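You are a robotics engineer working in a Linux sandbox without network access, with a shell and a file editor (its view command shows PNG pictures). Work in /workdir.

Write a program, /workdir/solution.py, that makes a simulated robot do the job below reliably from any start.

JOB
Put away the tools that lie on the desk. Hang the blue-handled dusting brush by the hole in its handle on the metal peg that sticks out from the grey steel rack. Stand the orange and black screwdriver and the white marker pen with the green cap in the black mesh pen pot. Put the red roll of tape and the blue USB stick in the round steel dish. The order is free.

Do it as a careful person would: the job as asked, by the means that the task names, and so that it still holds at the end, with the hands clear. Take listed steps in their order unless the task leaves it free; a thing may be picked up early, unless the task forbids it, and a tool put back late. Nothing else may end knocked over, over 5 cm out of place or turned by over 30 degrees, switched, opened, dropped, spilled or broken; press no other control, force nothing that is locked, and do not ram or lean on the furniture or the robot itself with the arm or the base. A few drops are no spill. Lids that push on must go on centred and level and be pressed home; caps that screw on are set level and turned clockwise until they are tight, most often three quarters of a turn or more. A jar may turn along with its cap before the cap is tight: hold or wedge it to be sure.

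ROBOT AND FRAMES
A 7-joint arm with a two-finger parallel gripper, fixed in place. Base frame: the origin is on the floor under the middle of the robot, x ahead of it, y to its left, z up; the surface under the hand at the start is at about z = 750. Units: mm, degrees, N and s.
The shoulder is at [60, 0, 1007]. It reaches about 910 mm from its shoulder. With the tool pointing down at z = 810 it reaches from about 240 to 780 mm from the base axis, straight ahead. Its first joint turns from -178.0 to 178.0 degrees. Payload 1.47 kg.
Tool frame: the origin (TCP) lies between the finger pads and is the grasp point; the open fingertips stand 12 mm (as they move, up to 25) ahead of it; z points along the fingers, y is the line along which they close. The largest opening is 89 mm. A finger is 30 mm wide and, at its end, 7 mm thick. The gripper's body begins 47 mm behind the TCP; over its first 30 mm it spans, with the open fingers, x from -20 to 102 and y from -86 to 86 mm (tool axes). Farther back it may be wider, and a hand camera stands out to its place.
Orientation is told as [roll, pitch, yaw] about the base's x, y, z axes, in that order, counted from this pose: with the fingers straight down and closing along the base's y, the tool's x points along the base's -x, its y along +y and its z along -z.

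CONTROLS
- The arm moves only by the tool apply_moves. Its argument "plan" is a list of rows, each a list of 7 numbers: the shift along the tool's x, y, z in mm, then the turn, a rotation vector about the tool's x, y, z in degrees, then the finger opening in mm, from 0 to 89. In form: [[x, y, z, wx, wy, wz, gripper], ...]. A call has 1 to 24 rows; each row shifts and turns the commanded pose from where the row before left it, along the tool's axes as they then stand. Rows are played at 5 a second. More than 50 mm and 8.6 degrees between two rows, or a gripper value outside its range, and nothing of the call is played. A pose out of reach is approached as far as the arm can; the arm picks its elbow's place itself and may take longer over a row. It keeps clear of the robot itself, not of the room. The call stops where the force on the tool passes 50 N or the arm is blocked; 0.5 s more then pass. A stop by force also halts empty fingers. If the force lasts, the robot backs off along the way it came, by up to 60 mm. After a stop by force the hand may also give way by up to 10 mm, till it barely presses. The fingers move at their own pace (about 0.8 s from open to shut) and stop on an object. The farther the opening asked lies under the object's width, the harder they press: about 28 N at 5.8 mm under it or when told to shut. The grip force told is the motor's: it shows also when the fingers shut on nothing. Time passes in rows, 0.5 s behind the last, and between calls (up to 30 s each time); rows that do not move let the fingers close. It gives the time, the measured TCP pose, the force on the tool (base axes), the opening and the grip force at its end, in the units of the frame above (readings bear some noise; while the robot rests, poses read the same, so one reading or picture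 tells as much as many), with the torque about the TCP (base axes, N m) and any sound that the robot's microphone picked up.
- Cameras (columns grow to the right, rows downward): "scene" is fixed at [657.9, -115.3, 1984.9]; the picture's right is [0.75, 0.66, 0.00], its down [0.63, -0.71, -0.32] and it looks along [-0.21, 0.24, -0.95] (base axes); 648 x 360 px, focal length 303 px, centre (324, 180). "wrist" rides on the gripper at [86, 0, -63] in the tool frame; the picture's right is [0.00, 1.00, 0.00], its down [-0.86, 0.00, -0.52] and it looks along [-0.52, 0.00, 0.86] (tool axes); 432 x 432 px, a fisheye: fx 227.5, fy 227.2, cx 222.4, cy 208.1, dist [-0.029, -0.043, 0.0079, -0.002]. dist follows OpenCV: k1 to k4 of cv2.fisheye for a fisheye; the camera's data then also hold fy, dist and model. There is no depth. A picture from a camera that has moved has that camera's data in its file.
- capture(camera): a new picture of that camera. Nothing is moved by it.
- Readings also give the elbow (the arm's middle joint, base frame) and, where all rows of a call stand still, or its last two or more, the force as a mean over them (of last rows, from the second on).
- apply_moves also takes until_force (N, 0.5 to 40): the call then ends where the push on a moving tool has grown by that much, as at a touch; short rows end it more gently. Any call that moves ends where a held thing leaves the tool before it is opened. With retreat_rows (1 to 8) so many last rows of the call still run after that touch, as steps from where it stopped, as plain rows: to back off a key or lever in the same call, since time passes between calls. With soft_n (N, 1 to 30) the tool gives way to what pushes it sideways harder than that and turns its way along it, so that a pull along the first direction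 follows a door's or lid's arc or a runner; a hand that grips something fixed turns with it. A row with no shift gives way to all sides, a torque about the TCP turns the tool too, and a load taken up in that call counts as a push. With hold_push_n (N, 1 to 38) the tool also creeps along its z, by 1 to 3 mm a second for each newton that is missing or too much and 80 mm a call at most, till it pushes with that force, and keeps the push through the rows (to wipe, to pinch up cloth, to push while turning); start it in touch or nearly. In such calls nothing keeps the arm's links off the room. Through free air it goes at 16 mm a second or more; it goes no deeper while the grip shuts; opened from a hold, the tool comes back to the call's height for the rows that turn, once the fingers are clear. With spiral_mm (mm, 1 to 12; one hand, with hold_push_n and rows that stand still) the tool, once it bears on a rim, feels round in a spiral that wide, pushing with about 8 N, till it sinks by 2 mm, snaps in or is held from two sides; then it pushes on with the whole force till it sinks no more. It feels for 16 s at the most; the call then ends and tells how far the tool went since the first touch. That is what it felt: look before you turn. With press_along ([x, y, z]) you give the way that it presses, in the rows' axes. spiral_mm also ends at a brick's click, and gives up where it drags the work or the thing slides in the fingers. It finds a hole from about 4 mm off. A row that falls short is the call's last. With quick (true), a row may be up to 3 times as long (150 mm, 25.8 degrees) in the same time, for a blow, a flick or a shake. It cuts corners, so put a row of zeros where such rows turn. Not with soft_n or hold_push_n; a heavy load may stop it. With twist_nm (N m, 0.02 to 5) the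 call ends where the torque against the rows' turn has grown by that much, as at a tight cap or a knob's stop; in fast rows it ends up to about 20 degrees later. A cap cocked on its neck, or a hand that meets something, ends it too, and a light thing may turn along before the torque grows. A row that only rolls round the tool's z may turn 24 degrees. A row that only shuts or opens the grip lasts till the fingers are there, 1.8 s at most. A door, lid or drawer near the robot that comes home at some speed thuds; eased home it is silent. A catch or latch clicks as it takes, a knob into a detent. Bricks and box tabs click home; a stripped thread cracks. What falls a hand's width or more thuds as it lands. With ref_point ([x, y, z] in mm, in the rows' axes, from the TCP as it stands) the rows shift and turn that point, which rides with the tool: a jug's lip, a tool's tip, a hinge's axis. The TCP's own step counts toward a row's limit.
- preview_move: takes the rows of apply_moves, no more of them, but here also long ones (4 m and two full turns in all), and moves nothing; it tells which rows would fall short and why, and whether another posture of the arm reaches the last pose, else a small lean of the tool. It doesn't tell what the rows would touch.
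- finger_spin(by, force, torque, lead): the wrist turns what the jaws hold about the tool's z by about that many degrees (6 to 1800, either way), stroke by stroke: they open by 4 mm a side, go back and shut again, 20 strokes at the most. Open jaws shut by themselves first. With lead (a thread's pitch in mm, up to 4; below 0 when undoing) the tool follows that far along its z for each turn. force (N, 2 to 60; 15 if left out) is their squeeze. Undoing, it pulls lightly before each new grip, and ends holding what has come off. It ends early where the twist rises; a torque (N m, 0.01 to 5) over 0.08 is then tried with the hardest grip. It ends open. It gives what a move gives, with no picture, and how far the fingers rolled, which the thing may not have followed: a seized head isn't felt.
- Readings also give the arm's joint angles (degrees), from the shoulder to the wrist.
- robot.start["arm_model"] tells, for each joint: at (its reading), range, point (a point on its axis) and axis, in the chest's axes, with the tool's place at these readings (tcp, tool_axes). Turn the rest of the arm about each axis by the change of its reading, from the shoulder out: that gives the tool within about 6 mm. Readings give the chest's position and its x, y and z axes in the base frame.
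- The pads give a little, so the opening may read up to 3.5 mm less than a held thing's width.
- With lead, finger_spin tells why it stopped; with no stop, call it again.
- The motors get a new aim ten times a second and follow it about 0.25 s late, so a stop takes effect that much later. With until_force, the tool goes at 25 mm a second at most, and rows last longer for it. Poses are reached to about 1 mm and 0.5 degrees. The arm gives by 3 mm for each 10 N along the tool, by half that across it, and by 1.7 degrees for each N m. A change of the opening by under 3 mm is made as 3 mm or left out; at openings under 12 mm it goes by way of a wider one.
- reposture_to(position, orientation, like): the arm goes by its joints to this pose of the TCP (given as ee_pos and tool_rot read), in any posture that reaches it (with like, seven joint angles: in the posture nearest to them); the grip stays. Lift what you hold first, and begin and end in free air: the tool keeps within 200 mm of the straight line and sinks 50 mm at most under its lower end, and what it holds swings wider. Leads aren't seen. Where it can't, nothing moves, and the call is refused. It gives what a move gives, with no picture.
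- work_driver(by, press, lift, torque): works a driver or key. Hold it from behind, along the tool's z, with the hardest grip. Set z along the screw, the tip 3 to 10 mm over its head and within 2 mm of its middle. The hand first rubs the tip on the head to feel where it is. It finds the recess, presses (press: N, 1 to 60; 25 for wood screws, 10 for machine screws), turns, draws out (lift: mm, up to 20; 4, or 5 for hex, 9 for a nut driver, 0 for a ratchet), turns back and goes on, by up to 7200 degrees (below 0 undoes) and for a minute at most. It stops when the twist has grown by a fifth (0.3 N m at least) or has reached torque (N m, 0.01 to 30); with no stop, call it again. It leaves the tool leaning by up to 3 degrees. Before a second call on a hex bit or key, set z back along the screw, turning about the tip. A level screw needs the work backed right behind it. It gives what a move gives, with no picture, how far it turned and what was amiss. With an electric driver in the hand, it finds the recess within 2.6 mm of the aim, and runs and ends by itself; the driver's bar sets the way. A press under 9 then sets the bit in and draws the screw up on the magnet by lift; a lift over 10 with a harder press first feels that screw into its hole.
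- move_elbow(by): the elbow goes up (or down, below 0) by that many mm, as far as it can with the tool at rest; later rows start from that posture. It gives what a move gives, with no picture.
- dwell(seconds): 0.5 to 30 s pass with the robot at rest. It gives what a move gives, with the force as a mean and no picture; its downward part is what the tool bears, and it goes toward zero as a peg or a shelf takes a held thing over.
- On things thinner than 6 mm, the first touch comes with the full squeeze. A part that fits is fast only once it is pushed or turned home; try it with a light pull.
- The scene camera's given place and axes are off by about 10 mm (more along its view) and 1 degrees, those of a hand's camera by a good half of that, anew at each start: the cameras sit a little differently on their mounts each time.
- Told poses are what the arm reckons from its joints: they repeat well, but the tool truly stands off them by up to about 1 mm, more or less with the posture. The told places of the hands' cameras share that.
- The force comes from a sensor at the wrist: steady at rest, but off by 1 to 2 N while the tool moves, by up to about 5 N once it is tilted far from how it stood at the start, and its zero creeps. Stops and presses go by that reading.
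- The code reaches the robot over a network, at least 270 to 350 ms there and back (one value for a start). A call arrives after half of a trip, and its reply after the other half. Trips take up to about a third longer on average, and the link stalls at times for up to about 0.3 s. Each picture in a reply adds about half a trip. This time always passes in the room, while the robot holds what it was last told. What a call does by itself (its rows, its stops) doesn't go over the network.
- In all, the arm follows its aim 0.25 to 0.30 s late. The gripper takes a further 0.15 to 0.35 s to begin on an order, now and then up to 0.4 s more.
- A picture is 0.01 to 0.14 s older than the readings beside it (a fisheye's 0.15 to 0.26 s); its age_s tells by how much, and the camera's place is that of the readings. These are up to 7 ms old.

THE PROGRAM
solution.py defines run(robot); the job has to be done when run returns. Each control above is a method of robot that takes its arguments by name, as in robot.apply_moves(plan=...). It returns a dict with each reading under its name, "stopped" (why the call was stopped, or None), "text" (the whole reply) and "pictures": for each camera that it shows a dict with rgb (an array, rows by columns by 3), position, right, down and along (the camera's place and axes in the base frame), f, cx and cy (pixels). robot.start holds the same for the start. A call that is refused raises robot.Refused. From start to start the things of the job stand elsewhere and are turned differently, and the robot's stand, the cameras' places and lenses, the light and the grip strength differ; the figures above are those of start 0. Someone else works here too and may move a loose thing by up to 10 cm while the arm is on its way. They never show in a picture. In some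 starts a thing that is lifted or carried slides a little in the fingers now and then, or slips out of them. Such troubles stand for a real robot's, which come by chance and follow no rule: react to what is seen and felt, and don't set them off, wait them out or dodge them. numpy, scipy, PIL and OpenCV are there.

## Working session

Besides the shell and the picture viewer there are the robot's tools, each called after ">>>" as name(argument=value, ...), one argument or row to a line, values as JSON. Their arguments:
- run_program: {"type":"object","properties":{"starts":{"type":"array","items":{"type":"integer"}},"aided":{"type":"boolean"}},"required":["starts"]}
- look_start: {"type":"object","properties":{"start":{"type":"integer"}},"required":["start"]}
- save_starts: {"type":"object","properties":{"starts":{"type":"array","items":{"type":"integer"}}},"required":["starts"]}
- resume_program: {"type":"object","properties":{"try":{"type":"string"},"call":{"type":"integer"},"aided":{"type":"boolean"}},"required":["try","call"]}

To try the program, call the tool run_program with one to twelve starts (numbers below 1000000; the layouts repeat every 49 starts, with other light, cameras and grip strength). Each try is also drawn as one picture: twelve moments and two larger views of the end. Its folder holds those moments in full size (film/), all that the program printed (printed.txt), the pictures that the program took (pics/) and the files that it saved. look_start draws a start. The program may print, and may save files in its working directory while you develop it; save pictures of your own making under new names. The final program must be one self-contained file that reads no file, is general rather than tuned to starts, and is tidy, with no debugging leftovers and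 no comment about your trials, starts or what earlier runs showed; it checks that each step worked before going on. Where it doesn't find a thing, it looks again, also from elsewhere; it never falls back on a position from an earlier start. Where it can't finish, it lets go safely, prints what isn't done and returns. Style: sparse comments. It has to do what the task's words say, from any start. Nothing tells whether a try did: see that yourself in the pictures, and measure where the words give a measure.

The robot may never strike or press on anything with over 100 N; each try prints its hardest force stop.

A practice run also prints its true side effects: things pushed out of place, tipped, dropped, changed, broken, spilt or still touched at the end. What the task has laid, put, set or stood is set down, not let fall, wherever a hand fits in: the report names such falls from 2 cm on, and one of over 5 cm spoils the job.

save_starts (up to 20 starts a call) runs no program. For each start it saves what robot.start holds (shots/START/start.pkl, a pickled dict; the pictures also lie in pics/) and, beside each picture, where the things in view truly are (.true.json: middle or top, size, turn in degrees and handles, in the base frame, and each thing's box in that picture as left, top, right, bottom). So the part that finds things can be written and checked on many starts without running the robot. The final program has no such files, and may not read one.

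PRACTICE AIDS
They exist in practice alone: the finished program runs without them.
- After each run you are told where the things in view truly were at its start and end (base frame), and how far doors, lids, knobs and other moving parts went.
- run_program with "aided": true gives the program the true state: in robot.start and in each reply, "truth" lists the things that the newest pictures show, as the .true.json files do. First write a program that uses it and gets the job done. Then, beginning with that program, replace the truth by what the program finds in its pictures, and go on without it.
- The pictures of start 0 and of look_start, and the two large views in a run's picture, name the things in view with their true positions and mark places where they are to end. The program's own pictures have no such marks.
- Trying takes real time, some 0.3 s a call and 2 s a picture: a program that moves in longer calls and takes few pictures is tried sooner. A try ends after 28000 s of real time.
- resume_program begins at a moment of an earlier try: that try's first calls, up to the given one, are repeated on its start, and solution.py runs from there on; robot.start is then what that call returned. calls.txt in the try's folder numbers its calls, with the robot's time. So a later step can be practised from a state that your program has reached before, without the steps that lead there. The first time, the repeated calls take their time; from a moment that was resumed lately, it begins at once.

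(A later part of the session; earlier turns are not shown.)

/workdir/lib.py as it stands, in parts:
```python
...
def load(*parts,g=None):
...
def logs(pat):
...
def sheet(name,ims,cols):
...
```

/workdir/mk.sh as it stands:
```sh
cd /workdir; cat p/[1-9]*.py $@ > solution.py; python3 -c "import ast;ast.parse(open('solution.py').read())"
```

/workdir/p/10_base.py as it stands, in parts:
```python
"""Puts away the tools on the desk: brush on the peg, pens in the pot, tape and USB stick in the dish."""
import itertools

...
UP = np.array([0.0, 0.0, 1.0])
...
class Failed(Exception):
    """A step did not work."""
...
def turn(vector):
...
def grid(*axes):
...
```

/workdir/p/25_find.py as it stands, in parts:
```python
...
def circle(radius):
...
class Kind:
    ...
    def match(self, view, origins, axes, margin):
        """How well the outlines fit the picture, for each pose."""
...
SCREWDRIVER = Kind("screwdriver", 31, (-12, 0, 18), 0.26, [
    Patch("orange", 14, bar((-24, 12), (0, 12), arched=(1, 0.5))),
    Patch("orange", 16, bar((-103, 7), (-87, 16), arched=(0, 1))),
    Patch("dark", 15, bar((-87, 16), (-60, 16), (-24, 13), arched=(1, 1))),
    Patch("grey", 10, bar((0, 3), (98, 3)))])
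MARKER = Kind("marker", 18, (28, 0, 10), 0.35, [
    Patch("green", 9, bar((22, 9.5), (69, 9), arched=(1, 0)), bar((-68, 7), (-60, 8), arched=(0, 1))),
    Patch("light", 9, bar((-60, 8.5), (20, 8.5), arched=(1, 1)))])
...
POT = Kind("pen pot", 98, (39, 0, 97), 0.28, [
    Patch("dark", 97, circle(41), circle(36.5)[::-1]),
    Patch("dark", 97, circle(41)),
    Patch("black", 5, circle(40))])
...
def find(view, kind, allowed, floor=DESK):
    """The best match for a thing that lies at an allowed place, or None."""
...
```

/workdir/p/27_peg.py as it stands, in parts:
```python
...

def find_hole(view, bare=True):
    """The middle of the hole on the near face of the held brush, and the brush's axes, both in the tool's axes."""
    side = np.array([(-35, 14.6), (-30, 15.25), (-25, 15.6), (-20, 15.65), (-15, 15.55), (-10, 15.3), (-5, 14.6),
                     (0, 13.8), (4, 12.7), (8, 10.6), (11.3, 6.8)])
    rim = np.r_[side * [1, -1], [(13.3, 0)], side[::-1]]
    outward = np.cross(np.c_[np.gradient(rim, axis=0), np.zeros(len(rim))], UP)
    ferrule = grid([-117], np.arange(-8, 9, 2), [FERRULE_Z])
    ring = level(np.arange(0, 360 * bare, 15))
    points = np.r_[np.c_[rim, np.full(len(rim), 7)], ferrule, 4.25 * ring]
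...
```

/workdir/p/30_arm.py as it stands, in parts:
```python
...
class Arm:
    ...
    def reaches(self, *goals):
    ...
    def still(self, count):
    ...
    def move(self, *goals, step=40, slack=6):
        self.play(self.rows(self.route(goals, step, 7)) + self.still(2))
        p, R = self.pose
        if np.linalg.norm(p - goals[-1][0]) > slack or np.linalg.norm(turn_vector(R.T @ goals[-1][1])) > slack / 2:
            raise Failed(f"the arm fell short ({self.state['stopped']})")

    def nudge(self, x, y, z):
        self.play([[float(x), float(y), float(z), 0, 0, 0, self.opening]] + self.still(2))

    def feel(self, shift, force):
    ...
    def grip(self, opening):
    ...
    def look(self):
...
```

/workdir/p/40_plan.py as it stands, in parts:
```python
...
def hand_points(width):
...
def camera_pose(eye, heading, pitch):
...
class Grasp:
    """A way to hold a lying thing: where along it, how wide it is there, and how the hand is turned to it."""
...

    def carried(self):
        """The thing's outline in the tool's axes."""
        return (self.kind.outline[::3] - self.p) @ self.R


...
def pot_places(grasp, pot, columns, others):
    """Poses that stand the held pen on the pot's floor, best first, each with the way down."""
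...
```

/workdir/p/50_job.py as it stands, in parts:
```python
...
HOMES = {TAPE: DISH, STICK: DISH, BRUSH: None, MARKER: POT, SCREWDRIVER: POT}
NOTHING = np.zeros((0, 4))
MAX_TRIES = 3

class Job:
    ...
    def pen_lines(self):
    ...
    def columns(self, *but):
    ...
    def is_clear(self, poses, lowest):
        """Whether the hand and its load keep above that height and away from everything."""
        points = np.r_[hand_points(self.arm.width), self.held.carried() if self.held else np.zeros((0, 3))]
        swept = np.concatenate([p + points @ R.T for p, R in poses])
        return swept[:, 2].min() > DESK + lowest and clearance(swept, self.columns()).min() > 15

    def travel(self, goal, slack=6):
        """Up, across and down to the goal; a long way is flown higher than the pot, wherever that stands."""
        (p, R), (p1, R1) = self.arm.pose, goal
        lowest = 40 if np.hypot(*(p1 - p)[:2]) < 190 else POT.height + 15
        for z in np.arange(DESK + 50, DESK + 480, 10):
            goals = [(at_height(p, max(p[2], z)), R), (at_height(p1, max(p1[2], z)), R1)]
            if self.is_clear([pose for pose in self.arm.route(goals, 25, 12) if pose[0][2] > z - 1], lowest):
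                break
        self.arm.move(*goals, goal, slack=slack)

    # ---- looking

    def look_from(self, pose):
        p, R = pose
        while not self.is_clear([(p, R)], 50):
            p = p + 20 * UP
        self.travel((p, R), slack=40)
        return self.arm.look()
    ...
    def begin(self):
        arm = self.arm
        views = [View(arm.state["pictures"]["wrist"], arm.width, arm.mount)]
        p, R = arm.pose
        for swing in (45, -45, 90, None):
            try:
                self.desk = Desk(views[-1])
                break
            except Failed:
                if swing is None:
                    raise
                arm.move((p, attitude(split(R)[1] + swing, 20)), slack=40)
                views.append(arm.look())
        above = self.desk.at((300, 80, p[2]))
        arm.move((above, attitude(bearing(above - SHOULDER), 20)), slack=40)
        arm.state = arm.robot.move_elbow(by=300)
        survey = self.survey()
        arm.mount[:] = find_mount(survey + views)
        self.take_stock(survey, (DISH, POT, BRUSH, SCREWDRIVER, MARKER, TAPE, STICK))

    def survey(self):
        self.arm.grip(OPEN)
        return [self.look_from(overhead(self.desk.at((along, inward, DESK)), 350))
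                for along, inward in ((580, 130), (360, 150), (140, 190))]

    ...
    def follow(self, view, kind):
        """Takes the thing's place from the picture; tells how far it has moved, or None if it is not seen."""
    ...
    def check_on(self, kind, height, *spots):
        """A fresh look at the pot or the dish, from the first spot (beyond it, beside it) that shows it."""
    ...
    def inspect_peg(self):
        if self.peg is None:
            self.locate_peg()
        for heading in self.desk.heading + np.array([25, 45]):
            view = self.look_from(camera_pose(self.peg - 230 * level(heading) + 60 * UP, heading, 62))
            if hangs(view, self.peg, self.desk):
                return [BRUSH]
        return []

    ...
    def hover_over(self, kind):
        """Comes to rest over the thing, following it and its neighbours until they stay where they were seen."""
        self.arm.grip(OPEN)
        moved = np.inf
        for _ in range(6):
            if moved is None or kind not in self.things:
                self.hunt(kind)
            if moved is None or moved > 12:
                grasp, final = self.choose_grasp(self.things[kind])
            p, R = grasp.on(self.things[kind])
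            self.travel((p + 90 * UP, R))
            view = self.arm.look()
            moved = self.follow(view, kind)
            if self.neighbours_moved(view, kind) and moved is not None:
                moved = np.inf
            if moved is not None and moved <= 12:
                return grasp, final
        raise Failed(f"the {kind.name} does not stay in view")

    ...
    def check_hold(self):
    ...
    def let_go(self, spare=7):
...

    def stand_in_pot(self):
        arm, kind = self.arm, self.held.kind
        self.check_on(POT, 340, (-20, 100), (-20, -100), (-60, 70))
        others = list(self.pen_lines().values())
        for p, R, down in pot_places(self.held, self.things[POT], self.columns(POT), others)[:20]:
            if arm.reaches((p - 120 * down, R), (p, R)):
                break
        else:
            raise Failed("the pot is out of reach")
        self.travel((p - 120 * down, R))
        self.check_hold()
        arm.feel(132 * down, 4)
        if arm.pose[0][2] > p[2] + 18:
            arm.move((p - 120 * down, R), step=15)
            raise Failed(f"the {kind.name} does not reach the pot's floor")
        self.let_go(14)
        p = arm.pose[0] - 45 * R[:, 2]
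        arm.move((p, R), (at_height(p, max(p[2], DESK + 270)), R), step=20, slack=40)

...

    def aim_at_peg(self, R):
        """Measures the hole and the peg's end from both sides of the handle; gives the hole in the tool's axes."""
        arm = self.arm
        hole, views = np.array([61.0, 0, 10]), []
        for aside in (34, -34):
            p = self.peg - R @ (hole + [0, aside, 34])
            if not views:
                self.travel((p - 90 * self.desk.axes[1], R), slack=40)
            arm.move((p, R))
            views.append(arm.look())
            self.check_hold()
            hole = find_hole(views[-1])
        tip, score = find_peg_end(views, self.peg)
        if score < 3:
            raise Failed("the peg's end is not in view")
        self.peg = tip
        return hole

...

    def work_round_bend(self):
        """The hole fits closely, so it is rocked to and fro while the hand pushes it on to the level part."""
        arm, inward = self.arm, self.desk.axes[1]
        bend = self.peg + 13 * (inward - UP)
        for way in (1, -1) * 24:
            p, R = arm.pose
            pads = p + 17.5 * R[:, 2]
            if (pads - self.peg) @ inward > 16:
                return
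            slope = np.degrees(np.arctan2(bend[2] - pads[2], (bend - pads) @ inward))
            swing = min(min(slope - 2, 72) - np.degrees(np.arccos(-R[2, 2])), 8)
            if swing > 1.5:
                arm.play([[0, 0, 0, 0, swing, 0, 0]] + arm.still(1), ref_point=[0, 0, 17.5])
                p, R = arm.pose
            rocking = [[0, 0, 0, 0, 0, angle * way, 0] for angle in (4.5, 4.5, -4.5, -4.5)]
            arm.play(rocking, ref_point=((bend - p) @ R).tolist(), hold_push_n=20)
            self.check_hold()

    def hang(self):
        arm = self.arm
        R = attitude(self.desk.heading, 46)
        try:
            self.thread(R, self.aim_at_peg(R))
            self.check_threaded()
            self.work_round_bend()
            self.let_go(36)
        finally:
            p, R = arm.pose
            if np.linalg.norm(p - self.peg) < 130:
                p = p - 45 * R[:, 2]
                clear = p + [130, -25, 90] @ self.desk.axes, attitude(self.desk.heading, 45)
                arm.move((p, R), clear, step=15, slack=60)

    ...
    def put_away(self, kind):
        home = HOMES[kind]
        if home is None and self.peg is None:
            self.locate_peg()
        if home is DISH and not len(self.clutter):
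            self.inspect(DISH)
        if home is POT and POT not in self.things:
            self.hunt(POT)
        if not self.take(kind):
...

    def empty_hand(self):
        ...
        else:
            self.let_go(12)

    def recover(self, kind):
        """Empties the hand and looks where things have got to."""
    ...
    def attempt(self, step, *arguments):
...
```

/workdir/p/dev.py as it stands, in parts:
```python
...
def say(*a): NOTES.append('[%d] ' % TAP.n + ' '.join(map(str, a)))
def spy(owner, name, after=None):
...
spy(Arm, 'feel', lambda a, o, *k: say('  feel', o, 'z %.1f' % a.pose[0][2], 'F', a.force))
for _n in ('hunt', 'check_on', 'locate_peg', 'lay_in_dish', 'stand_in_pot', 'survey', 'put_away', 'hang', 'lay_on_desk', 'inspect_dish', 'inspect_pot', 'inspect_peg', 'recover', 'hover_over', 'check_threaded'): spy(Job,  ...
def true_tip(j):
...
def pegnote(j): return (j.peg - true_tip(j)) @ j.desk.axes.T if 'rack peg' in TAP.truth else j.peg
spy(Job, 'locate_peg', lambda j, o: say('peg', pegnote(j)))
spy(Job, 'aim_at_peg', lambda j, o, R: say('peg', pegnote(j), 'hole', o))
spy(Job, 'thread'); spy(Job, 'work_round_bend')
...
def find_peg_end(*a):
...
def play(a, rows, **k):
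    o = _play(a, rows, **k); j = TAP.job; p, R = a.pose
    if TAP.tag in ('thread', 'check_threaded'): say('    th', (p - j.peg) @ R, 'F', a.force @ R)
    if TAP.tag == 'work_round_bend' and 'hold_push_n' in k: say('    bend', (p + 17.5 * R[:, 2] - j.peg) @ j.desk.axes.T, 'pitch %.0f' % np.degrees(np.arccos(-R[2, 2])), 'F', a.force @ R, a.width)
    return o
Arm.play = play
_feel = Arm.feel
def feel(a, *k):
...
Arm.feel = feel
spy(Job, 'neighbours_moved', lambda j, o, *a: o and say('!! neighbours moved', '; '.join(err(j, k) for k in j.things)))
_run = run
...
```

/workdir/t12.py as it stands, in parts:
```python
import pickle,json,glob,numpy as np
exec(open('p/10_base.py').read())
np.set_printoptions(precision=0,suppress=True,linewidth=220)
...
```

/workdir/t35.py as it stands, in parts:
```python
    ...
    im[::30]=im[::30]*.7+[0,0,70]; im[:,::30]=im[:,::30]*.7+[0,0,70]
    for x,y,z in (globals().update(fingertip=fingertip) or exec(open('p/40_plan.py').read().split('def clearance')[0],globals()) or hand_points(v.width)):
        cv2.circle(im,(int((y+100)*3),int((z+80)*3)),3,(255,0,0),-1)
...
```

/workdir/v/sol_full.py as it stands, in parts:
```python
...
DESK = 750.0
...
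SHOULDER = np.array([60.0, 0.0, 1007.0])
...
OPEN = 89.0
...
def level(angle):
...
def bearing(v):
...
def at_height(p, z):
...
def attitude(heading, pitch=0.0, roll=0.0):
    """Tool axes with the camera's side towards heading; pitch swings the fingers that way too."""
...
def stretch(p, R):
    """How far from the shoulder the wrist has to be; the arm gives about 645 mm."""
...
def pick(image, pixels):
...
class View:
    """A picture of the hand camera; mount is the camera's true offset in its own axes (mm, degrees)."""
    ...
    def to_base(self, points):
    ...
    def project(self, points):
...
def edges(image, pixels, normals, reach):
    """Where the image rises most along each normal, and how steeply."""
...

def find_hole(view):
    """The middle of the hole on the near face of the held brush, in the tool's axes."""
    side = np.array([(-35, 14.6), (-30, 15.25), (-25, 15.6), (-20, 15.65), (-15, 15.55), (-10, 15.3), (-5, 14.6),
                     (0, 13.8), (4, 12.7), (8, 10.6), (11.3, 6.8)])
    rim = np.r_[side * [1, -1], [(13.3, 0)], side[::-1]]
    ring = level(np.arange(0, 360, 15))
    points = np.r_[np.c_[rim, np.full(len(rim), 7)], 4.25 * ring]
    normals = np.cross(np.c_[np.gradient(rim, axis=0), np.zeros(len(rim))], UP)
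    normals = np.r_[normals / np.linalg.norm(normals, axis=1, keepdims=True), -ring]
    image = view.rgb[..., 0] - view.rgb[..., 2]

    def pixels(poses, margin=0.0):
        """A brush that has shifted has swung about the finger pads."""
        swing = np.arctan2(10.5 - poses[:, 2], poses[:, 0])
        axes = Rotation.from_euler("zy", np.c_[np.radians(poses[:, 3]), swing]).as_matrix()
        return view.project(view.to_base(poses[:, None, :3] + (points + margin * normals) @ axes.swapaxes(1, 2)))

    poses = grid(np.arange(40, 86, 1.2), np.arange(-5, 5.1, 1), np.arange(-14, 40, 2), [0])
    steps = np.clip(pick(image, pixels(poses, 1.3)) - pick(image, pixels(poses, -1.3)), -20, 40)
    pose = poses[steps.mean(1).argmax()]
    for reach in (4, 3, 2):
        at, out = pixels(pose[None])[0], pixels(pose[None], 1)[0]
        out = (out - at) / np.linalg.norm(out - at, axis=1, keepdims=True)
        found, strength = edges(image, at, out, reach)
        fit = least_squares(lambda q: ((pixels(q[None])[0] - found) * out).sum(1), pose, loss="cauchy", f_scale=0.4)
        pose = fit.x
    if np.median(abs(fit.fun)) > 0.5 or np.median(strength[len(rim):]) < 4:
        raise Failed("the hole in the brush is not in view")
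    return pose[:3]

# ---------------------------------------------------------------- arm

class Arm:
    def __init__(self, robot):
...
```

View /workdir/v/a.png

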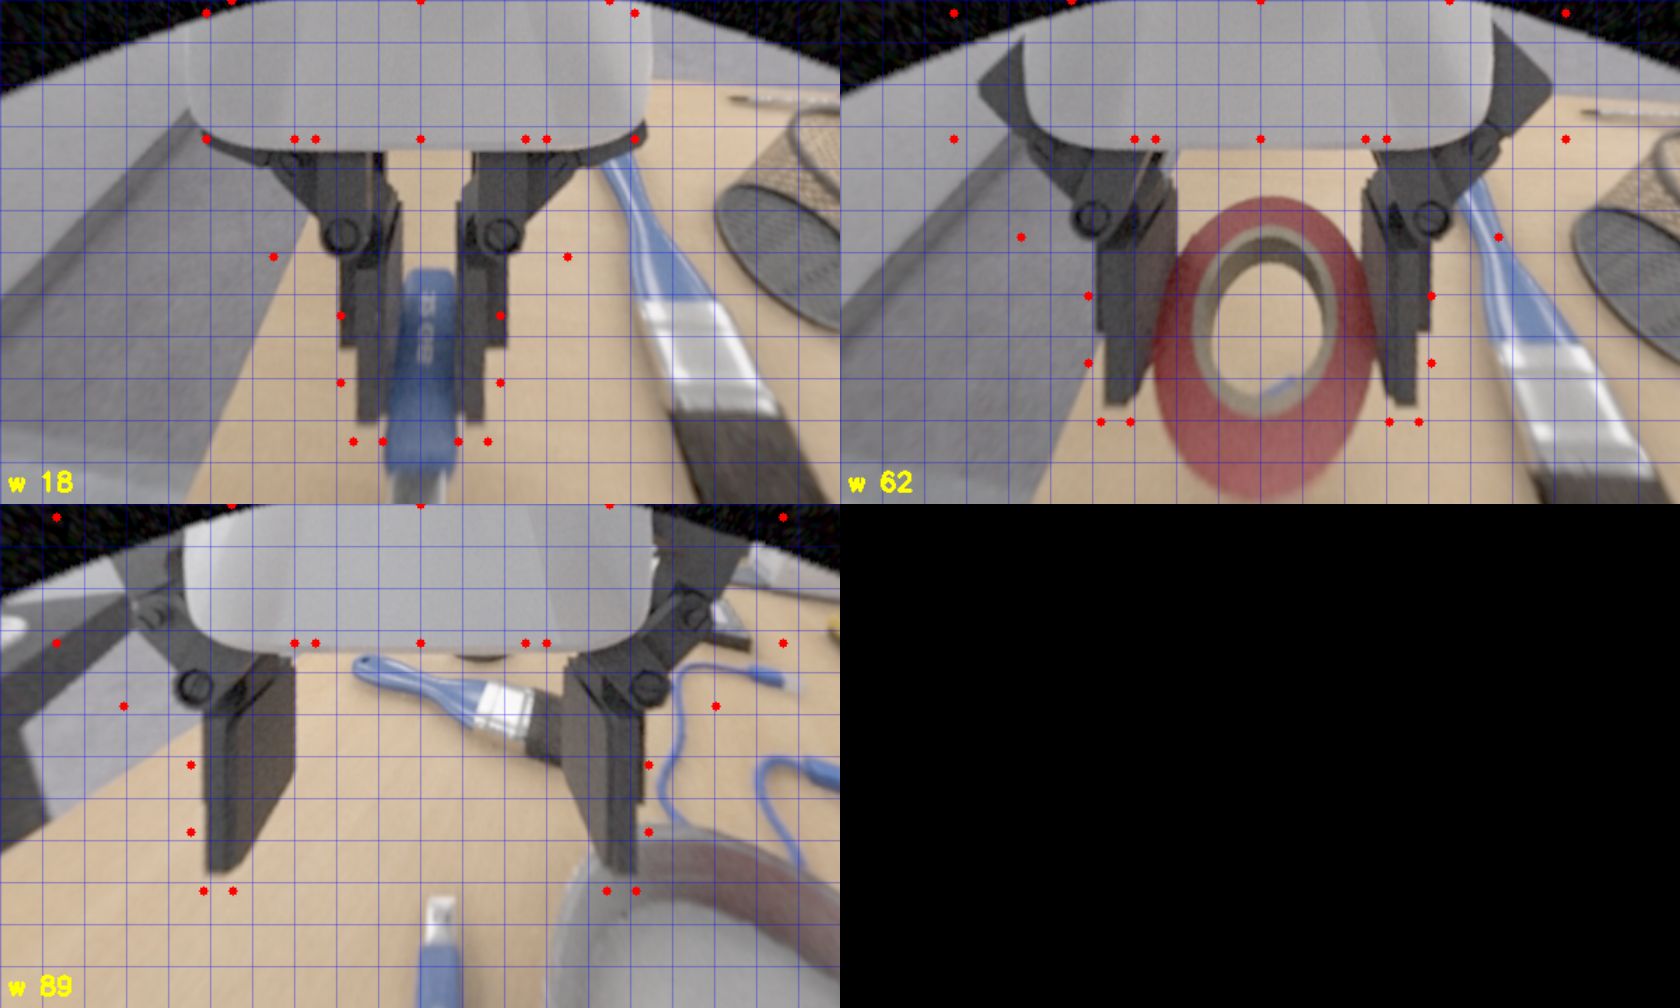

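```bash
cd /workdir && python3 - <<'E'
s=open('p/27_peg.py').read()
i=s.index('def find_hole')
s=s[:i]+'''def find_hole(view):
    """The middle of the hole on the held brush's near face, in the tool's axes, and how far the brush has swung."""
    side = np.array([(-36.3, 14.6), (-31.3, 15.25), (-26.3, 15.6), (-21.3, 15.65), (-16.3, 15.55), (-11.3, 15.3),
                     (-6.3, 14.6), (-1.3, 13.8), (2.7, 12.7), (6.7, 10.6), (10, 6.8)])
    rim = np.r_[side * [1, -1], [(12, 0)], side[::-1]]
    outward = np.cross(np.c_[np.gradient(rim, axis=0), np.zeros(len(rim))], UP)
    ferrule = grid([-118.3], np.arange(-8, 9, 2), [-1.5])
    points = np.r_[np.c_[rim, np.full(len(rim), 7)], ferrule]
    normals = np.r_[outward / np.linalg.norm(outward, axis=1, keepdims=True), [(-2.5, 0, 0)] * len(ferrule)]
    image = view.rgb[..., 0] - view.rgb[..., 2]

    def pixels(poses, margin=0.0):
        axes = Rotation.from_euler("zy", poses[:, 3:], degrees=True).as_matrix()
        return view.project(view.to_base(poses[:, None, :3] + (points + margin * normals) @ axes.swapaxes(1, 2)))

    def best(poses):
        steps = np.clip(pick(image, pixels(poses, 1.3)) - pick(image, pixels(poses, -1.3)), -20, 40)
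        return poses[steps.mean(1).argmax()]

    # a brush that has shifted has mostly swung about the finger pads
    places = grid(np.arange(40, 86, 1.2), np.arange(-5, 5.1, 1), np.arange(-20, 40, 2), [0])
    pose = best(np.c_[places, np.degrees(np.arctan2(10.5 - places[:, 2], places[:, 0]))])
    pose = best(pose + grid([0], [0], [0], [0], np.arange(-6, 6.1, 0.5)))
    for reach in (4, 3, 2):
        at, out = pixels(pose[None])[0], pixels(pose[None], 1)[0]
        out = (out - at) / np.linalg.norm(out - at, axis=1, keepdims=True)
        found, strength = edges(image, at, out, reach)
        fit = least_squares(lambda q: ((pixels(q[None])[0] - found) * out).sum(1), pose, loss="cauchy", f_scale=0.4)
        pose = fit.x
    if np.median(abs(fit.fun)) > 0.5 or np.median(strength) < 4:
        raise Failed("the brush's handle is not in view")
    return pose[:3], pose[4]
'''
open('p/27_peg.py','w').write(s)

s=open('p/28_check.py').read()
s+='''

def find_swing(view, grasp):
    """How far the held pen has swung about the finger pads, in degrees."""
    swings = np.arange(-30, 30.1, 1)
    holds = [grasp.swung(swing) for swing in swings]
    axes = np.array([view.axes @ hold.R.T for hold in holds])
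    origins = view.tcp - np.einsum("nij,nj->ni", axes, [hold.p for hold in holds])
    fits = np.max([grasp.kind.match(view, origins + slid * axes[..., 0], axes, 1.5) * (1 - abs(slid) / 50)
                   for slid in range(-8, 9, 2)], 0)
    DBG[:] = [fits]
    return swings[fits.argmax()] if fits.max() > 1.25 * fits[swings == 0] else 0
DBG = []
'''
open('p/28_check.py','w').write(s)

s=open('p/40_plan.py').read()
s=s.replace('''    def carried(self):
''','''    def swung(self, angle):
        """The same grasp once the thing has swung about the finger pads."""
        other = copy.copy(self)
        pads = self.p + self.R[:, 2] * (self.kind.height / 2 - self.p[2]) / self.R[2, 2]
        back = turn(-angle * self.R[:, 1])
        other.p, other.R = pads + back @ (self.p - pads), back @ self.R
        return other

    def carried(self):
''')
open('p/40_plan.py','w').write(s)
s=open('p/10_base.py').read()
s=s.replace('import itertools','import copy\nimport itertools')
open('p/10_base.py','w').write(s)
E
cat > t34.py <<'E'
from lib import *
load('10_base','20_view','25_find','26_desk','27_peg','28_check','30_arm','40_plan',g=globals())
for name,L in logs('02[3-9]_*'):
    for e in L:
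        if e['tag'] in('aim_at_peg',) and e['held']:
            v=View(e['pic'],e['state']['grip_width'],e['mount'])
            t=[t for t in (e['truth'] or []) if 'brush' in t['name']]
            pitch=np.degrees(np.arccos(-v.axes[2,2]))
            h,s=find_hole(v)
            print(name,e['n'],h,'%.1f'%s,'true %.1f'%(np.degrees(np.arcsin((t[0]['foot_top_z'][1]-t[0]['foot_top_z'][0]-12)/220))-pitch) if t else '')
E
python3 t34.py | awk 'NR%2==0'
cat > t36.py <<'E'
from lib import *
load('10_base','20_view','25_find','26_desk','27_peg','28_check','30_arm','40_plan',g=globals())
ims=[]
for name,L in logs(sys.argv[1]):
    for e in L:
        if e['held'] and e['held'][0] in('marker','screwdriver') and e['tag']=='stand_in_pot':
            v=View(e['pic'],e['state']['grip_width'],e['mount'])
            k=MARKER if e['held'][0]=='marker' else SCREWDRIVER
            g=Grasp(k,10,18,5,0,0); g.p,g.R,g.foot=e['held'][1:4]
            t=[t for t in (e['truth'] or []) if k.name in t['name']]
            s=find_swing(v,g); f=DBG[0]
            tl=lambda g:np.degrees(np.arccos(np.clip((v.axes@g.R[2])[2],-1,1)))
            mid=lambda g:((np.array(t[0]['centre'])-v.tcp)@v.axes-([0,0,k.height/2]-g.p)@g.R)
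            print(len(ims),name,e['n'],k.name,'swing',s,'arg',f.argmax()-30,'fit %.2f at0 %.2f'%(f.max(),f[30]),'tilt true',t[0]['tilt'] if t else '','model %.0f -> %.0f'%(tl(g),tl(g.swung(s))),mid(g) if t else '',mid(g.swung(s)) if t else '')
            im=v.rgb.copy(); h=g.swung(s)
            for pa in k.patches:
                for x,y in v.project(v.to_base((pa.points-h.p)@h.R)): cv2.circle(im,(int(x+.5),int(y+.5)),1,(255,0,255),-1)
            ims.append(im[:400,72:372])
sheet('v/a.png',ims[-18:],6)
E
python3 t36.py '02[5-9]_*'
```

```text
024_start0 88 [64.6  0.3 11.2] 0.1 true -0.2
025_start10 87 [61.2  0.5 10.9] 1.1 true 0.3
025_start15 88 [62.3  0.7 11.4] -0.1 true -0.0
025_start2 87 [61.6  0.7 11.7] 0.5 true 0.3
025_start23 87 [61.2 -0.1 10.1] 1.1 true 0.4
026_start1 87 [61.8  0.2  5.3] 4.7 true 3.8
026_start3 87 [63.6  0.3 10.9] 0.3 true 0.5
027_start19 87 [62.3  0.2  4.9] 4.3 true 4.5
027_start30 149 [62.7  0.1 11.1] 0.4 true 0.4
027_start4 108 [63.3  0.6 10.4] 0.4 true 0.5
027_start5 87 [61.5  0.3 10.2] 1.2 true 0.3
027_start6 108 [61.4 -0.2 10. ] 1.5 true 0.2
027_start8 87 [64.   0.3 10.9] -0.0 true -0.2
0 027_start19 225 marker swing 0 arg 0 fit 0.45 at0 0.45 tilt true 66 model 68 -> 68 [-1.9 -0.3  4.2] [-1.9 -0.3  4.2]
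1 027_start19 252 screwdriver swing 0 arg 0 fit 0.29 at0 0.29 tilt true 64 model 64 -> 64 [2.  0.2 1. ] [2.  0.2 1. ]
2 027_start30 220 marker swing 0 arg -1 fit 0.69 at0 0.68 tilt true 68 model 68 -> 68 [3.7 1.5 3.3] [3.7 1.5 3.3]
3 027_start30 247 screwdriver swing 0 arg -3 fit 0.11 at0 0.09 tilt true 64 model 64 -> 64 [ 4.1  1.1 -0. ] [ 4.1  1.1 -0. ]
4 027_start4 204 marker swing 0 arg 2 fit 0.64 at0 0.63 tilt true 72 model 68 -> 68 [ 0.5 -1.2  0.3] [ 0.5 -1.2  0.3]
5 027_start4 242 screwdriver swing -4.0 arg -4 fit 0.08 at0 0.05 tilt true 65 model 64 -> 60 [ 3.  -0.2  1.8] [ 3.8 -0.2  5.5]
6 027_start5 185 marker swing 0 arg 0 fit 0.68 at0 0.68 tilt true 69 model 68 -> 68 [ 1.5 -0.8  0.1] [ 1.5 -0.8  0.1]
7 027_start5 213 screwdriver swing -7.0 arg -7 fit 0.37 at0 0.28 tilt true 64 model 64 -> 71 [ 3.1 -0.1  3.3] [ 6.9 -0.1 -1.2]
8 027_start6 203 marker swing 0 arg 3 fit 0.57 at0 0.55 tilt true 68 model 68 -> 68 [1.5 0.6 1.4] [1.5 0.6 1.4]
9 027_start6 241 screwdriver swing 0 arg -3 fit 0.27 at0 0.25 tilt true 65 model 64 -> 64 [ 1.2 -1.2  1.5] [ 1.2 -1.2  1.5]
10 027_start8 158 marker swing 0 arg -1 fit 0.69 at0 0.69 tilt true 68 model 68 -> 68 [3.1 0.9 3.2] [3.1 0.9 3.2]
11 027_start8 185 screwdriver swing 0 arg -4 fit 0.20 at0 0.19 tilt true 65 model 64 -> 64 [4.  0.  1.1] [4.  0.  1.1]
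```

View /workdir/v/a.png

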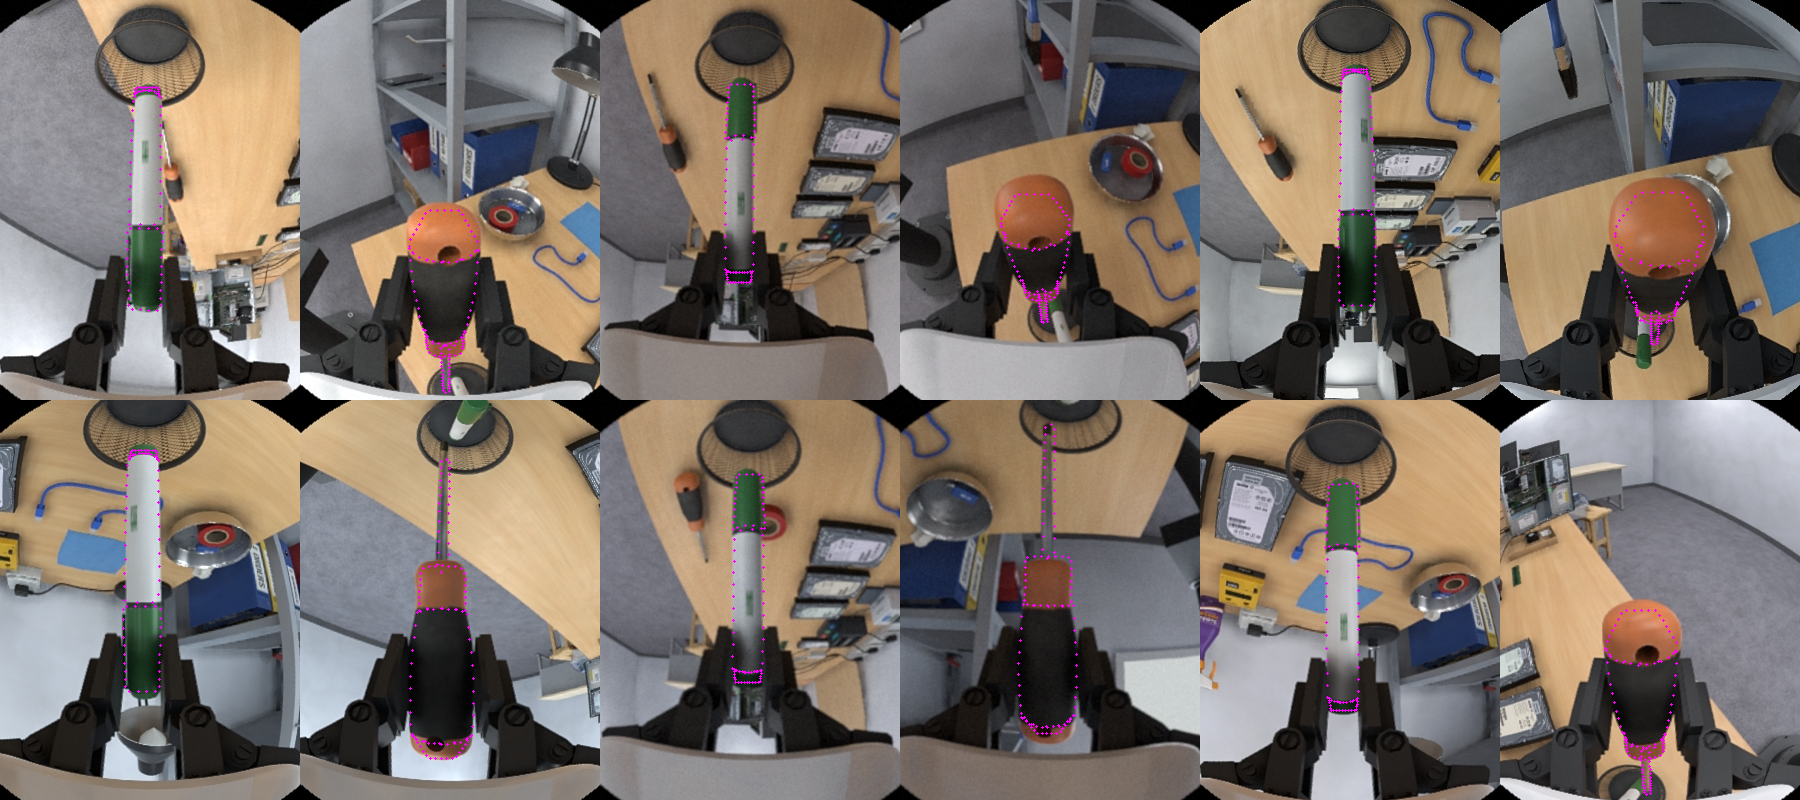

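```bash
cd /workdir && cat > t37.py <<'E'
from lib import *
load('10_base','20_view','25_find','26_desk','27_peg','28_check','30_arm','40_plan',g=globals())
for name,L in logs(sys.argv[1]):
    T={}
    for e in L:
        for t in e['truth'] or []: T[t['name']]=t
        if e['held'] and e['held'][0] in('marker','screwdriver') and e['tag']=='stand_in_pot':
            v=View(e['pic'],e['state']['grip_width'],e['mount'])
            c=at_height(T['pen pot']['centre'],750)
            POT.least=0
            th=find(v,POT,lambda p:np.linalg.norm(p-c,axis=1)<166)
            print(name,e['n'],e['held'][0],th and ((th.at-c)[:2],round(th.score,2)))
E
python3 t37.py '02[5-9]_*'
cat > t38.py <<'E'
from lib import *
load('10_base','20_view','25_find','26_desk','27_peg','28_check','30_arm','40_plan',g=globals())
for s in range(40):
    T={}
    for f in glob.glob(f'shots/{s}/pics/*.true.json'):
        for t in json.load(open(f))['things']: T[t['name']]=t
    if 'rack peg' not in T: continue
    pg=T['rack peg']; H=pg['yaw']+90; axes=np.array([level(H-90),level(H),UP]); o=at_height(np.array(pg['top'])+79*level(pg['yaw'])-254*level(H),0)
    tip=o+[-79,207,1138]@axes
    out=[]
    for st in ((130, 60, 1250), (110, 30, 1330), (60, 50, 1290),(170, 110, 1300), (90, 0, 1260), (20, 30, 1310)):
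        eye=o+st@axes; out.append(stretch(*camera_pose(eye,bearing(o+[-80,220,0]@axes-eye),58)))
    R=attitude(H,46); out.append(stretch(tip-R@[61,0,44]-90*axes[1],R)); out.append(stretch(tip-R@[61,0,10],R))
    R=attitude(H,72); out.append(stretch(tip+[0,16,-75]@axes-62*R[:,2],R))
    R=attitude(H,45); out.append(stretch(tip+[130,-68,25]@axes,R))
    for h in (20,40,60):
        out.append(stretch(*camera_pose(tip-140*level(H+h)+100*UP,H+h,45)))
    print(s,((SHOULDER-o)@axes.T)[:2].round(),np.round(out).astype(int))
E
python3 t38.py
```

```text
027_start19 225 marker (array([ 1.3, -1.2]), np.float32(0.48))
027_start19 252 screwdriver (array([38.1, 56.7]), np.float32(0.16))
027_start30 220 marker (array([ 1.5, -1.6]), np.float32(0.49))
027_start30 247 screwdriver (array([-63.8,  45.1]), np.float32(0.17))
027_start4 204 marker (array([ 0.5, -2.5]), np.float32(0.47))
027_start4 242 screwdriver (array([-1.7, -3.8]), np.float32(0.24))
027_start5 185 marker (array([0.8, 3.1]), np.float32(0.32))
027_start5 213 screwdriver (array([-0.3, -0.2]), np.float32(0.54))
027_start6 203 marker (array([-1. ,  0.4]), np.float32(0.47))
027_start6 241 screwdriver (array([ 0.7, -0.9]), np.float32(0.41))
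027_start8 158 marker (array([0.3, 2.9]), np.float32(0.38))
027_start8 185 screwdriver (array([0.1, 2.8]), np.float32(0.24))
0 [  44. -254.] [348 366 302 467 275 281 266 299 204 322 265 306 386]
1 [  44. -254.] [348 366 302 467 275 281 266 299 204 322 265 306 386]
2 [ -49. -236.] [408 419 346 524 331 310 241 268 164 326 271 335 422]
3 [  -6. -304.] [401 408 343 524 315 309 270 320 232 354 290 348 438]
4 [   1. -286.] [389 399 333 510 306 301 264 308 217 343 280 336 424]
5 [  43. -304.] [369 381 321 493 287 296 283 332 245 350 287 333 417]
6 [  43. -304.] [369 381 321 493 287 296 283 332 245 350 287 333 417]
7 [  43. -353.] [396 401 346 521 306 317 307 368 289 383 315 364 451]
8 [  43. -353.] [396 401 346 521 306 317 307 368 289 383 315 364 451]
9 [  94. -303.] [341 358 304 463 264 288 303 349 265 352 291 323 400]
10 [ 343. -304.] [288 331 322 385 263 353 464 498 435 441 399 371 401]
11 [  94. -303.] [341 358 304 463 264 288 303 349 265 352 291 323 400]
12 [   1. -236.] [371 387 317 488 299 290 249 276 174 316 262 313 395]
13 [  94. -303.] [341 358 304 463 264 288 303 349 265 352 291 323 400]
14 [  -6. -353.] [425 427 367 550 332 330 295 357 277 386 317 378 471]
15 [   1. -236.] [371 387 317 488 299 290 249 276 174 316 262 313 395]
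16 [  43. -304.] [369 381 321 493 287 296 283 332 245 350 287 333 417]
17 [  94. -303.] [341 358 304 463 264 288 303 349 265 352 291 323 400]
18 [  44. -254.] [348 366 302 467 275 281 266 299 204 322 265 306 386]
19 [  43. -304.] [369 381 321 493 287 296 283 332 245 350 287 333 417]
20 [  43. -304.] [369 381 321 493 287 296 283 332 245 350 287 333 417]
21 [  94. -303.] [341 358 304 463 264 288 303 349 265 352 291 323 400]
22 [  43. -353.] [396 401 346 521 306 317 307 368 289 383 315 364 451]
23 [ 344. -303.] [288 331 322 384 263 353 464 498 435 441 399 371 401]
24 [  43. -353.] [396 401 346 521 306 317 307 368 289 383 315 364 451]
25 [ 393. -254.] [269 325 323 351 268 367 492 514 455 449 415 372 384]
26 [  43. -353.] [396 401 346 521 306 317 307 368 289 383 315 364 451]
27 [  43. -304.] [369 381 321 493 287 296 283 332 245 350 287 333 417]
28 [  43. -353.] [396 401 346 521 306 317 307 368 289 383 315 364 451]
29 [  43. -353.] [396 401 346 521 306 317 307 368 289 383 315 364 451]
30 [  43. -353.] [396 401 346 521 306 317 307 368 289 383 315 364 451]
31 [  44. -254.] [348 366 302 467 275 281 266 299 204 322 265 306 386]
32 [  94. -303.] [341 358 304 463 264 288 303 349 265 352 291 323 400]
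33 [ 144. -304.] [317 340 294 438 248 288 328 372 292 360 302 321 390]
34 [  94. -353.] [369 379 331 493 285 311 326 385 308 385 319 356 436]
35 [  43. -304.] [369 381 321 493 287 296 283 332 245 350 287 333 417]
36 [ 243. -303.] [288 322 294 401 238 309 390 429 357 391 341 334 383]
37 [  -6. -304.] [401 408 343 524 315 309 270 320 232 354 290 348 438]
38 [  43. -304.] [369 381 321 493 287 296 283 332 245 350 287 333 417]
39 [  43. -304.] [369 381 321 493 287 296 283 332 245 350 287 333 417]
```

```bash
cd /workdir && python3 - <<'E'
s=open('p/28_check.py').read()
s=s.replace("    DBG[:] = [fits]\n","").replace("DBG = []\n","")
open('p/28_check.py','w').write(s)

s=open('p/30_arm.py').read()
s=s.replace('''            raise Failed(f"the arm fell short ({self.state['stopped']})")

    def nudge(self, x, y, z):
        self.play([[float(x), float(y), float(z), 0, 0, 0, self.opening]] + self.still(2))
''','''            raise Failed(self.state["stopped"] or "the arm fell short")

    def nudge(self, shift):
        self.play([[*(shift @ self.pose[1]).tolist(), 0, 0, 0, self.opening]] + self.still(2))

    def raise_elbow(self):
        if 20 < abs(self.state["joint angles"][2]) < 110:
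            self.state = self.robot.move_elbow(by=300)

    def unwind(self):
        """Goes back to the plain posture, with the elbow over the line to the hand."""
        like = [float(bearing(self.pose[0] - SHOULDER)), 15, 0, 100, 0, 45, 0]
        self.state = self.robot.reposture_to(position=self.state["ee_pos"], orientation=self.state["tool_rot"], like=like)
''')
open('p/30_arm.py','w').write(s)

s=open('p/50_job.py').read()
s=s.replace('''        points = np.r_[hand_points(self.arm.width), self.held.carried() if self.held else np.zeros((0, 3))]
''','''        points = np.r_[hand_points(self.arm.width), self.held.carried()] if self.held else hand_points(OPEN)
''')
s=s.replace('''        self.arm.move(*goals, goal, slack=slack)
''','''        self.arm.move(*goals, goal, slack=slack)
        self.arm.raise_elbow()
        if not self.held:
            self.arm.grip(OPEN)

    def rest_pose(self):
        above = self.desk.at((300, 80, DESK + 480))
        return above, attitude(bearing(above - SHOULDER), 20)
''')
s=s.replace('''        above = self.desk.at((300, 80, p[2]))
        arm.move((above, attitude(bearing(above - SHOULDER), 20)), slack=40)
        arm.state = arm.robot.move_elbow(by=300)
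''','''        arm.move(self.rest_pose(), slack=40)
        arm.raise_elbow()
''')
s=s.replace('''    def survey(self):
        self.arm.grip(OPEN)
''','''    def survey(self):
''')
s=s.replace('''        for heading in self.desk.heading + np.array([25, 45]):
            view = self.look_from(camera_pose(self.peg - 230 * level(heading) + 60 * UP, heading, 62))
''','''        for heading in self.desk.heading + np.array([45, 60, 30]):
            view = self.look_from(camera_pose(self.peg - 160 * level(heading) + 90 * UP, heading, 48))
''')
s=s.replace('''        self.arm.grip(OPEN)
        there =''','''        there =''')
s=s.replace('''        self.arm.grip(OPEN)
        moved = np.inf
''','''        moved = np.inf
''')
i=s.index('    def stand_in_pot'); j=s.index('        arm.feel(132 * down, 4)')
s=s[:i]+'''    def aim_at_pot(self):
        """Brings the pen's tip over the pot and looks once more at both; gives the pose on the floor and the way down."""
        for _ in range(5):
            others = list(self.pen_lines().values())
            for p, R, down in pot_places(self.held, self.things[POT], self.columns(POT), others)[:20]:
                if self.arm.reaches((p - 120 * down, R), (p, R)):
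                    break
            else:
                raise Failed("the pot is out of reach")
            self.travel((p - 120 * down, R))
            view = self.arm.look()
            self.check_hold()
            swing, moved = find_swing(view, self.held), self.follow(view, POT)
            if abs(swing) > 8:
                self.held = self.held.swung(0.7 * swing)
            elif moved is None or moved < 12:
                return p, R, down
        raise Failed(f"the {self.held.kind.name} does not stay over the pot")

    def stand_in_pot(self):
        arm, kind = self.arm, self.held.kind
        self.check_on(POT, 340, (-20, 100), (-20, -100), (-60, 70))
        p, R, down = self.aim_at_pot()
'''+s[j:]
i=s.index('    def aim_at_peg'); j=s.index('    def work_round_bend')
s=s[:i]+'''    def sight_peg(self, axes):
        """Measures the peg's end from both sides of the held brush's handle."""
        views = []
        for aside in (34, -34):
            p = self.peg - axes @ (61, aside, 44)
            if not views:
                self.travel((p - 90 * self.desk.axes[1], axes), slack=40)
            self.arm.move((p, axes))
            views.append(self.arm.look())
            self.check_hold()
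        tip, score = find_peg_end(views, self.peg)
        if score < 3:
            raise Failed("the peg's end is not in view")
        self.peg = tip
        return views[-1]

    def line_up(self, axes, view):
        """Brings the hole in front of the peg's end, again if the brush shifts on the way; gives it in the tool's axes."""
        hole, swing = find_hole(view)
        for _ in range(5):
            R = axes @ turn([0, -swing, 0])
            self.arm.move(*[(self.peg - R @ hole - back * axes[:, 2], R) for back in (34, 19)], step=12)
            self.arm.move((self.peg - R @ hole - 18 * axes[:, 2], R))
            view = self.arm.look()
            self.check_hold()
            aimed, (hole, swing) = hole, find_hole(view)
            if np.linalg.norm(hole - aimed) < 1.3:
                return hole
        raise Failed("the brush does not stay put in the fingers")

    def depth(self, axes, hole):
        """How far the peg's end stands out of the hole."""
        p, R = self.arm.pose
        return (p + R @ hole - self.peg) @ axes[:, 2]

    def thread(self, axes, hole):
        """Feeds the hole over the peg's end in small steps, giving way to what pushes sideways."""
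        arm = self.arm
        rest, blocked = arm.force, 0
        for _ in range(45):
            if blocked > 7 or self.depth(axes, hole) > 4:
                break
            push = (arm.force - rest) @ axes
            aside = np.hypot(*push[:2])
            give = push[:2] * min(0.2, 0.6 / aside) if aside > 0.5 else (0, 0)
            stuck = push[2] < -1.3
            blocked += stuck
            arm.nudge(axes @ (*give, -1.5 if stuck else 1.5))
            self.check_hold()

    def is_threaded(self, axes):
        """The peg has to come out of the hole and hold the brush back on both sides."""
        if self.depth(axes, find_hole(self.arm.look())[0]) < 2:
            return False
        pushes = []
        for step in (2.5, -5, 2.5):
            self.arm.nudge(step * axes[:, 1])
            pushes.append(self.arm.force @ axes[:, 1])
        self.check_hold()
        return pushes[1] - pushes[0] > 2.5

'''+s[j:]
i=s.index('        R = attitude(self.desk.heading, 46)'); j=s.index('            self.work_round_bend()')
s=s[:i]+'''        axes = attitude(self.desk.heading, 46)
        try:
            for _ in range(4):
                self.thread(axes, self.line_up(axes, self.sight_peg(axes)))
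                if self.is_threaded(axes):
                    break
                arm.move((arm.pose[0] - 38 * axes[:, 2], arm.pose[1]), step=8)
            else:
                raise Failed("the hole does not go over the peg")
'''+s[j:]
s=s.replace('''            if not views:
                self.travel((p - 90''','''            if np.linalg.norm(p - self.arm.pose[0]) > 100:
                self.travel((p - 90''')
s=s.replace('''        home = HOMES[kind]
        if home is None and self.peg is None:''','''        home = HOMES[kind]
        if abs(self.arm.state["joint angles"][2]) > 90:
            self.travel(self.rest_pose(), slack=40)
            self.attempt(self.arm.unwind)
        if home is None and self.peg is None:''')
s=s.replace('''        else:
            self.let_go(12)
''','''        elif self.arm.opening < OPEN:
            self.let_go(12)
''')
s=s.replace("MAX_TRIES = 3","MAX_TRIES = 6")
open('p/50_job.py','w').write(s)

s=open('p/dev.py').read()
s=s.replace(", 'check_threaded'): spy",", 'is_threaded', 'aim_at_pot'): spy")
s=s.replace("spy(Job, 'aim_at_peg', lambda j, o, R: say('peg', pegnote(j), 'hole', o))","spy(Job, 'sight_peg', lambda j, o, R: say('peg', pegnote(j)))\nspy(Job, 'line_up')\nspy(Job, 'is_threaded', lambda j, o, a: o or say('!! not threaded'))\nspy(Arm, 'unwind', lambda a, o: say('!! unwound', np.round(a.state['joint angles'])))")
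s=s.replace("('thread', 'check_threaded'): say('    th', (p - j.peg) @ R, 'F', a.force @ R)","('thread', 'is_threaded'): A = attitude(j.desk.heading, 46); say('    th', (p + R @ HOLE[0] - j.peg) @ A, 'F', a.force @ A)")
i=s.index('_feel = Arm.feel'); j=s.index("spy(Job, 'neighbours_moved'")
s=s[:i]+'''HOLE = [0]
_fh = find_hole
def find_hole(*a):
    o = _fh(*a); HOLE[0] = o[0]; say('  hole', o[0], 'swing %.1f' % o[1]); return o
_fs = find_swing
def find_swing(*a):
    o = _fs(*a); say('  pen swing', o); return o
_hg = hangs
def hangs(*a):
    o = _hg(*a); say('  hangs', o); return o
'''+s[j:]
open('p/dev.py','w').write(s)
E
./mk.sh p/dev.py
```

```text
(no output)
```

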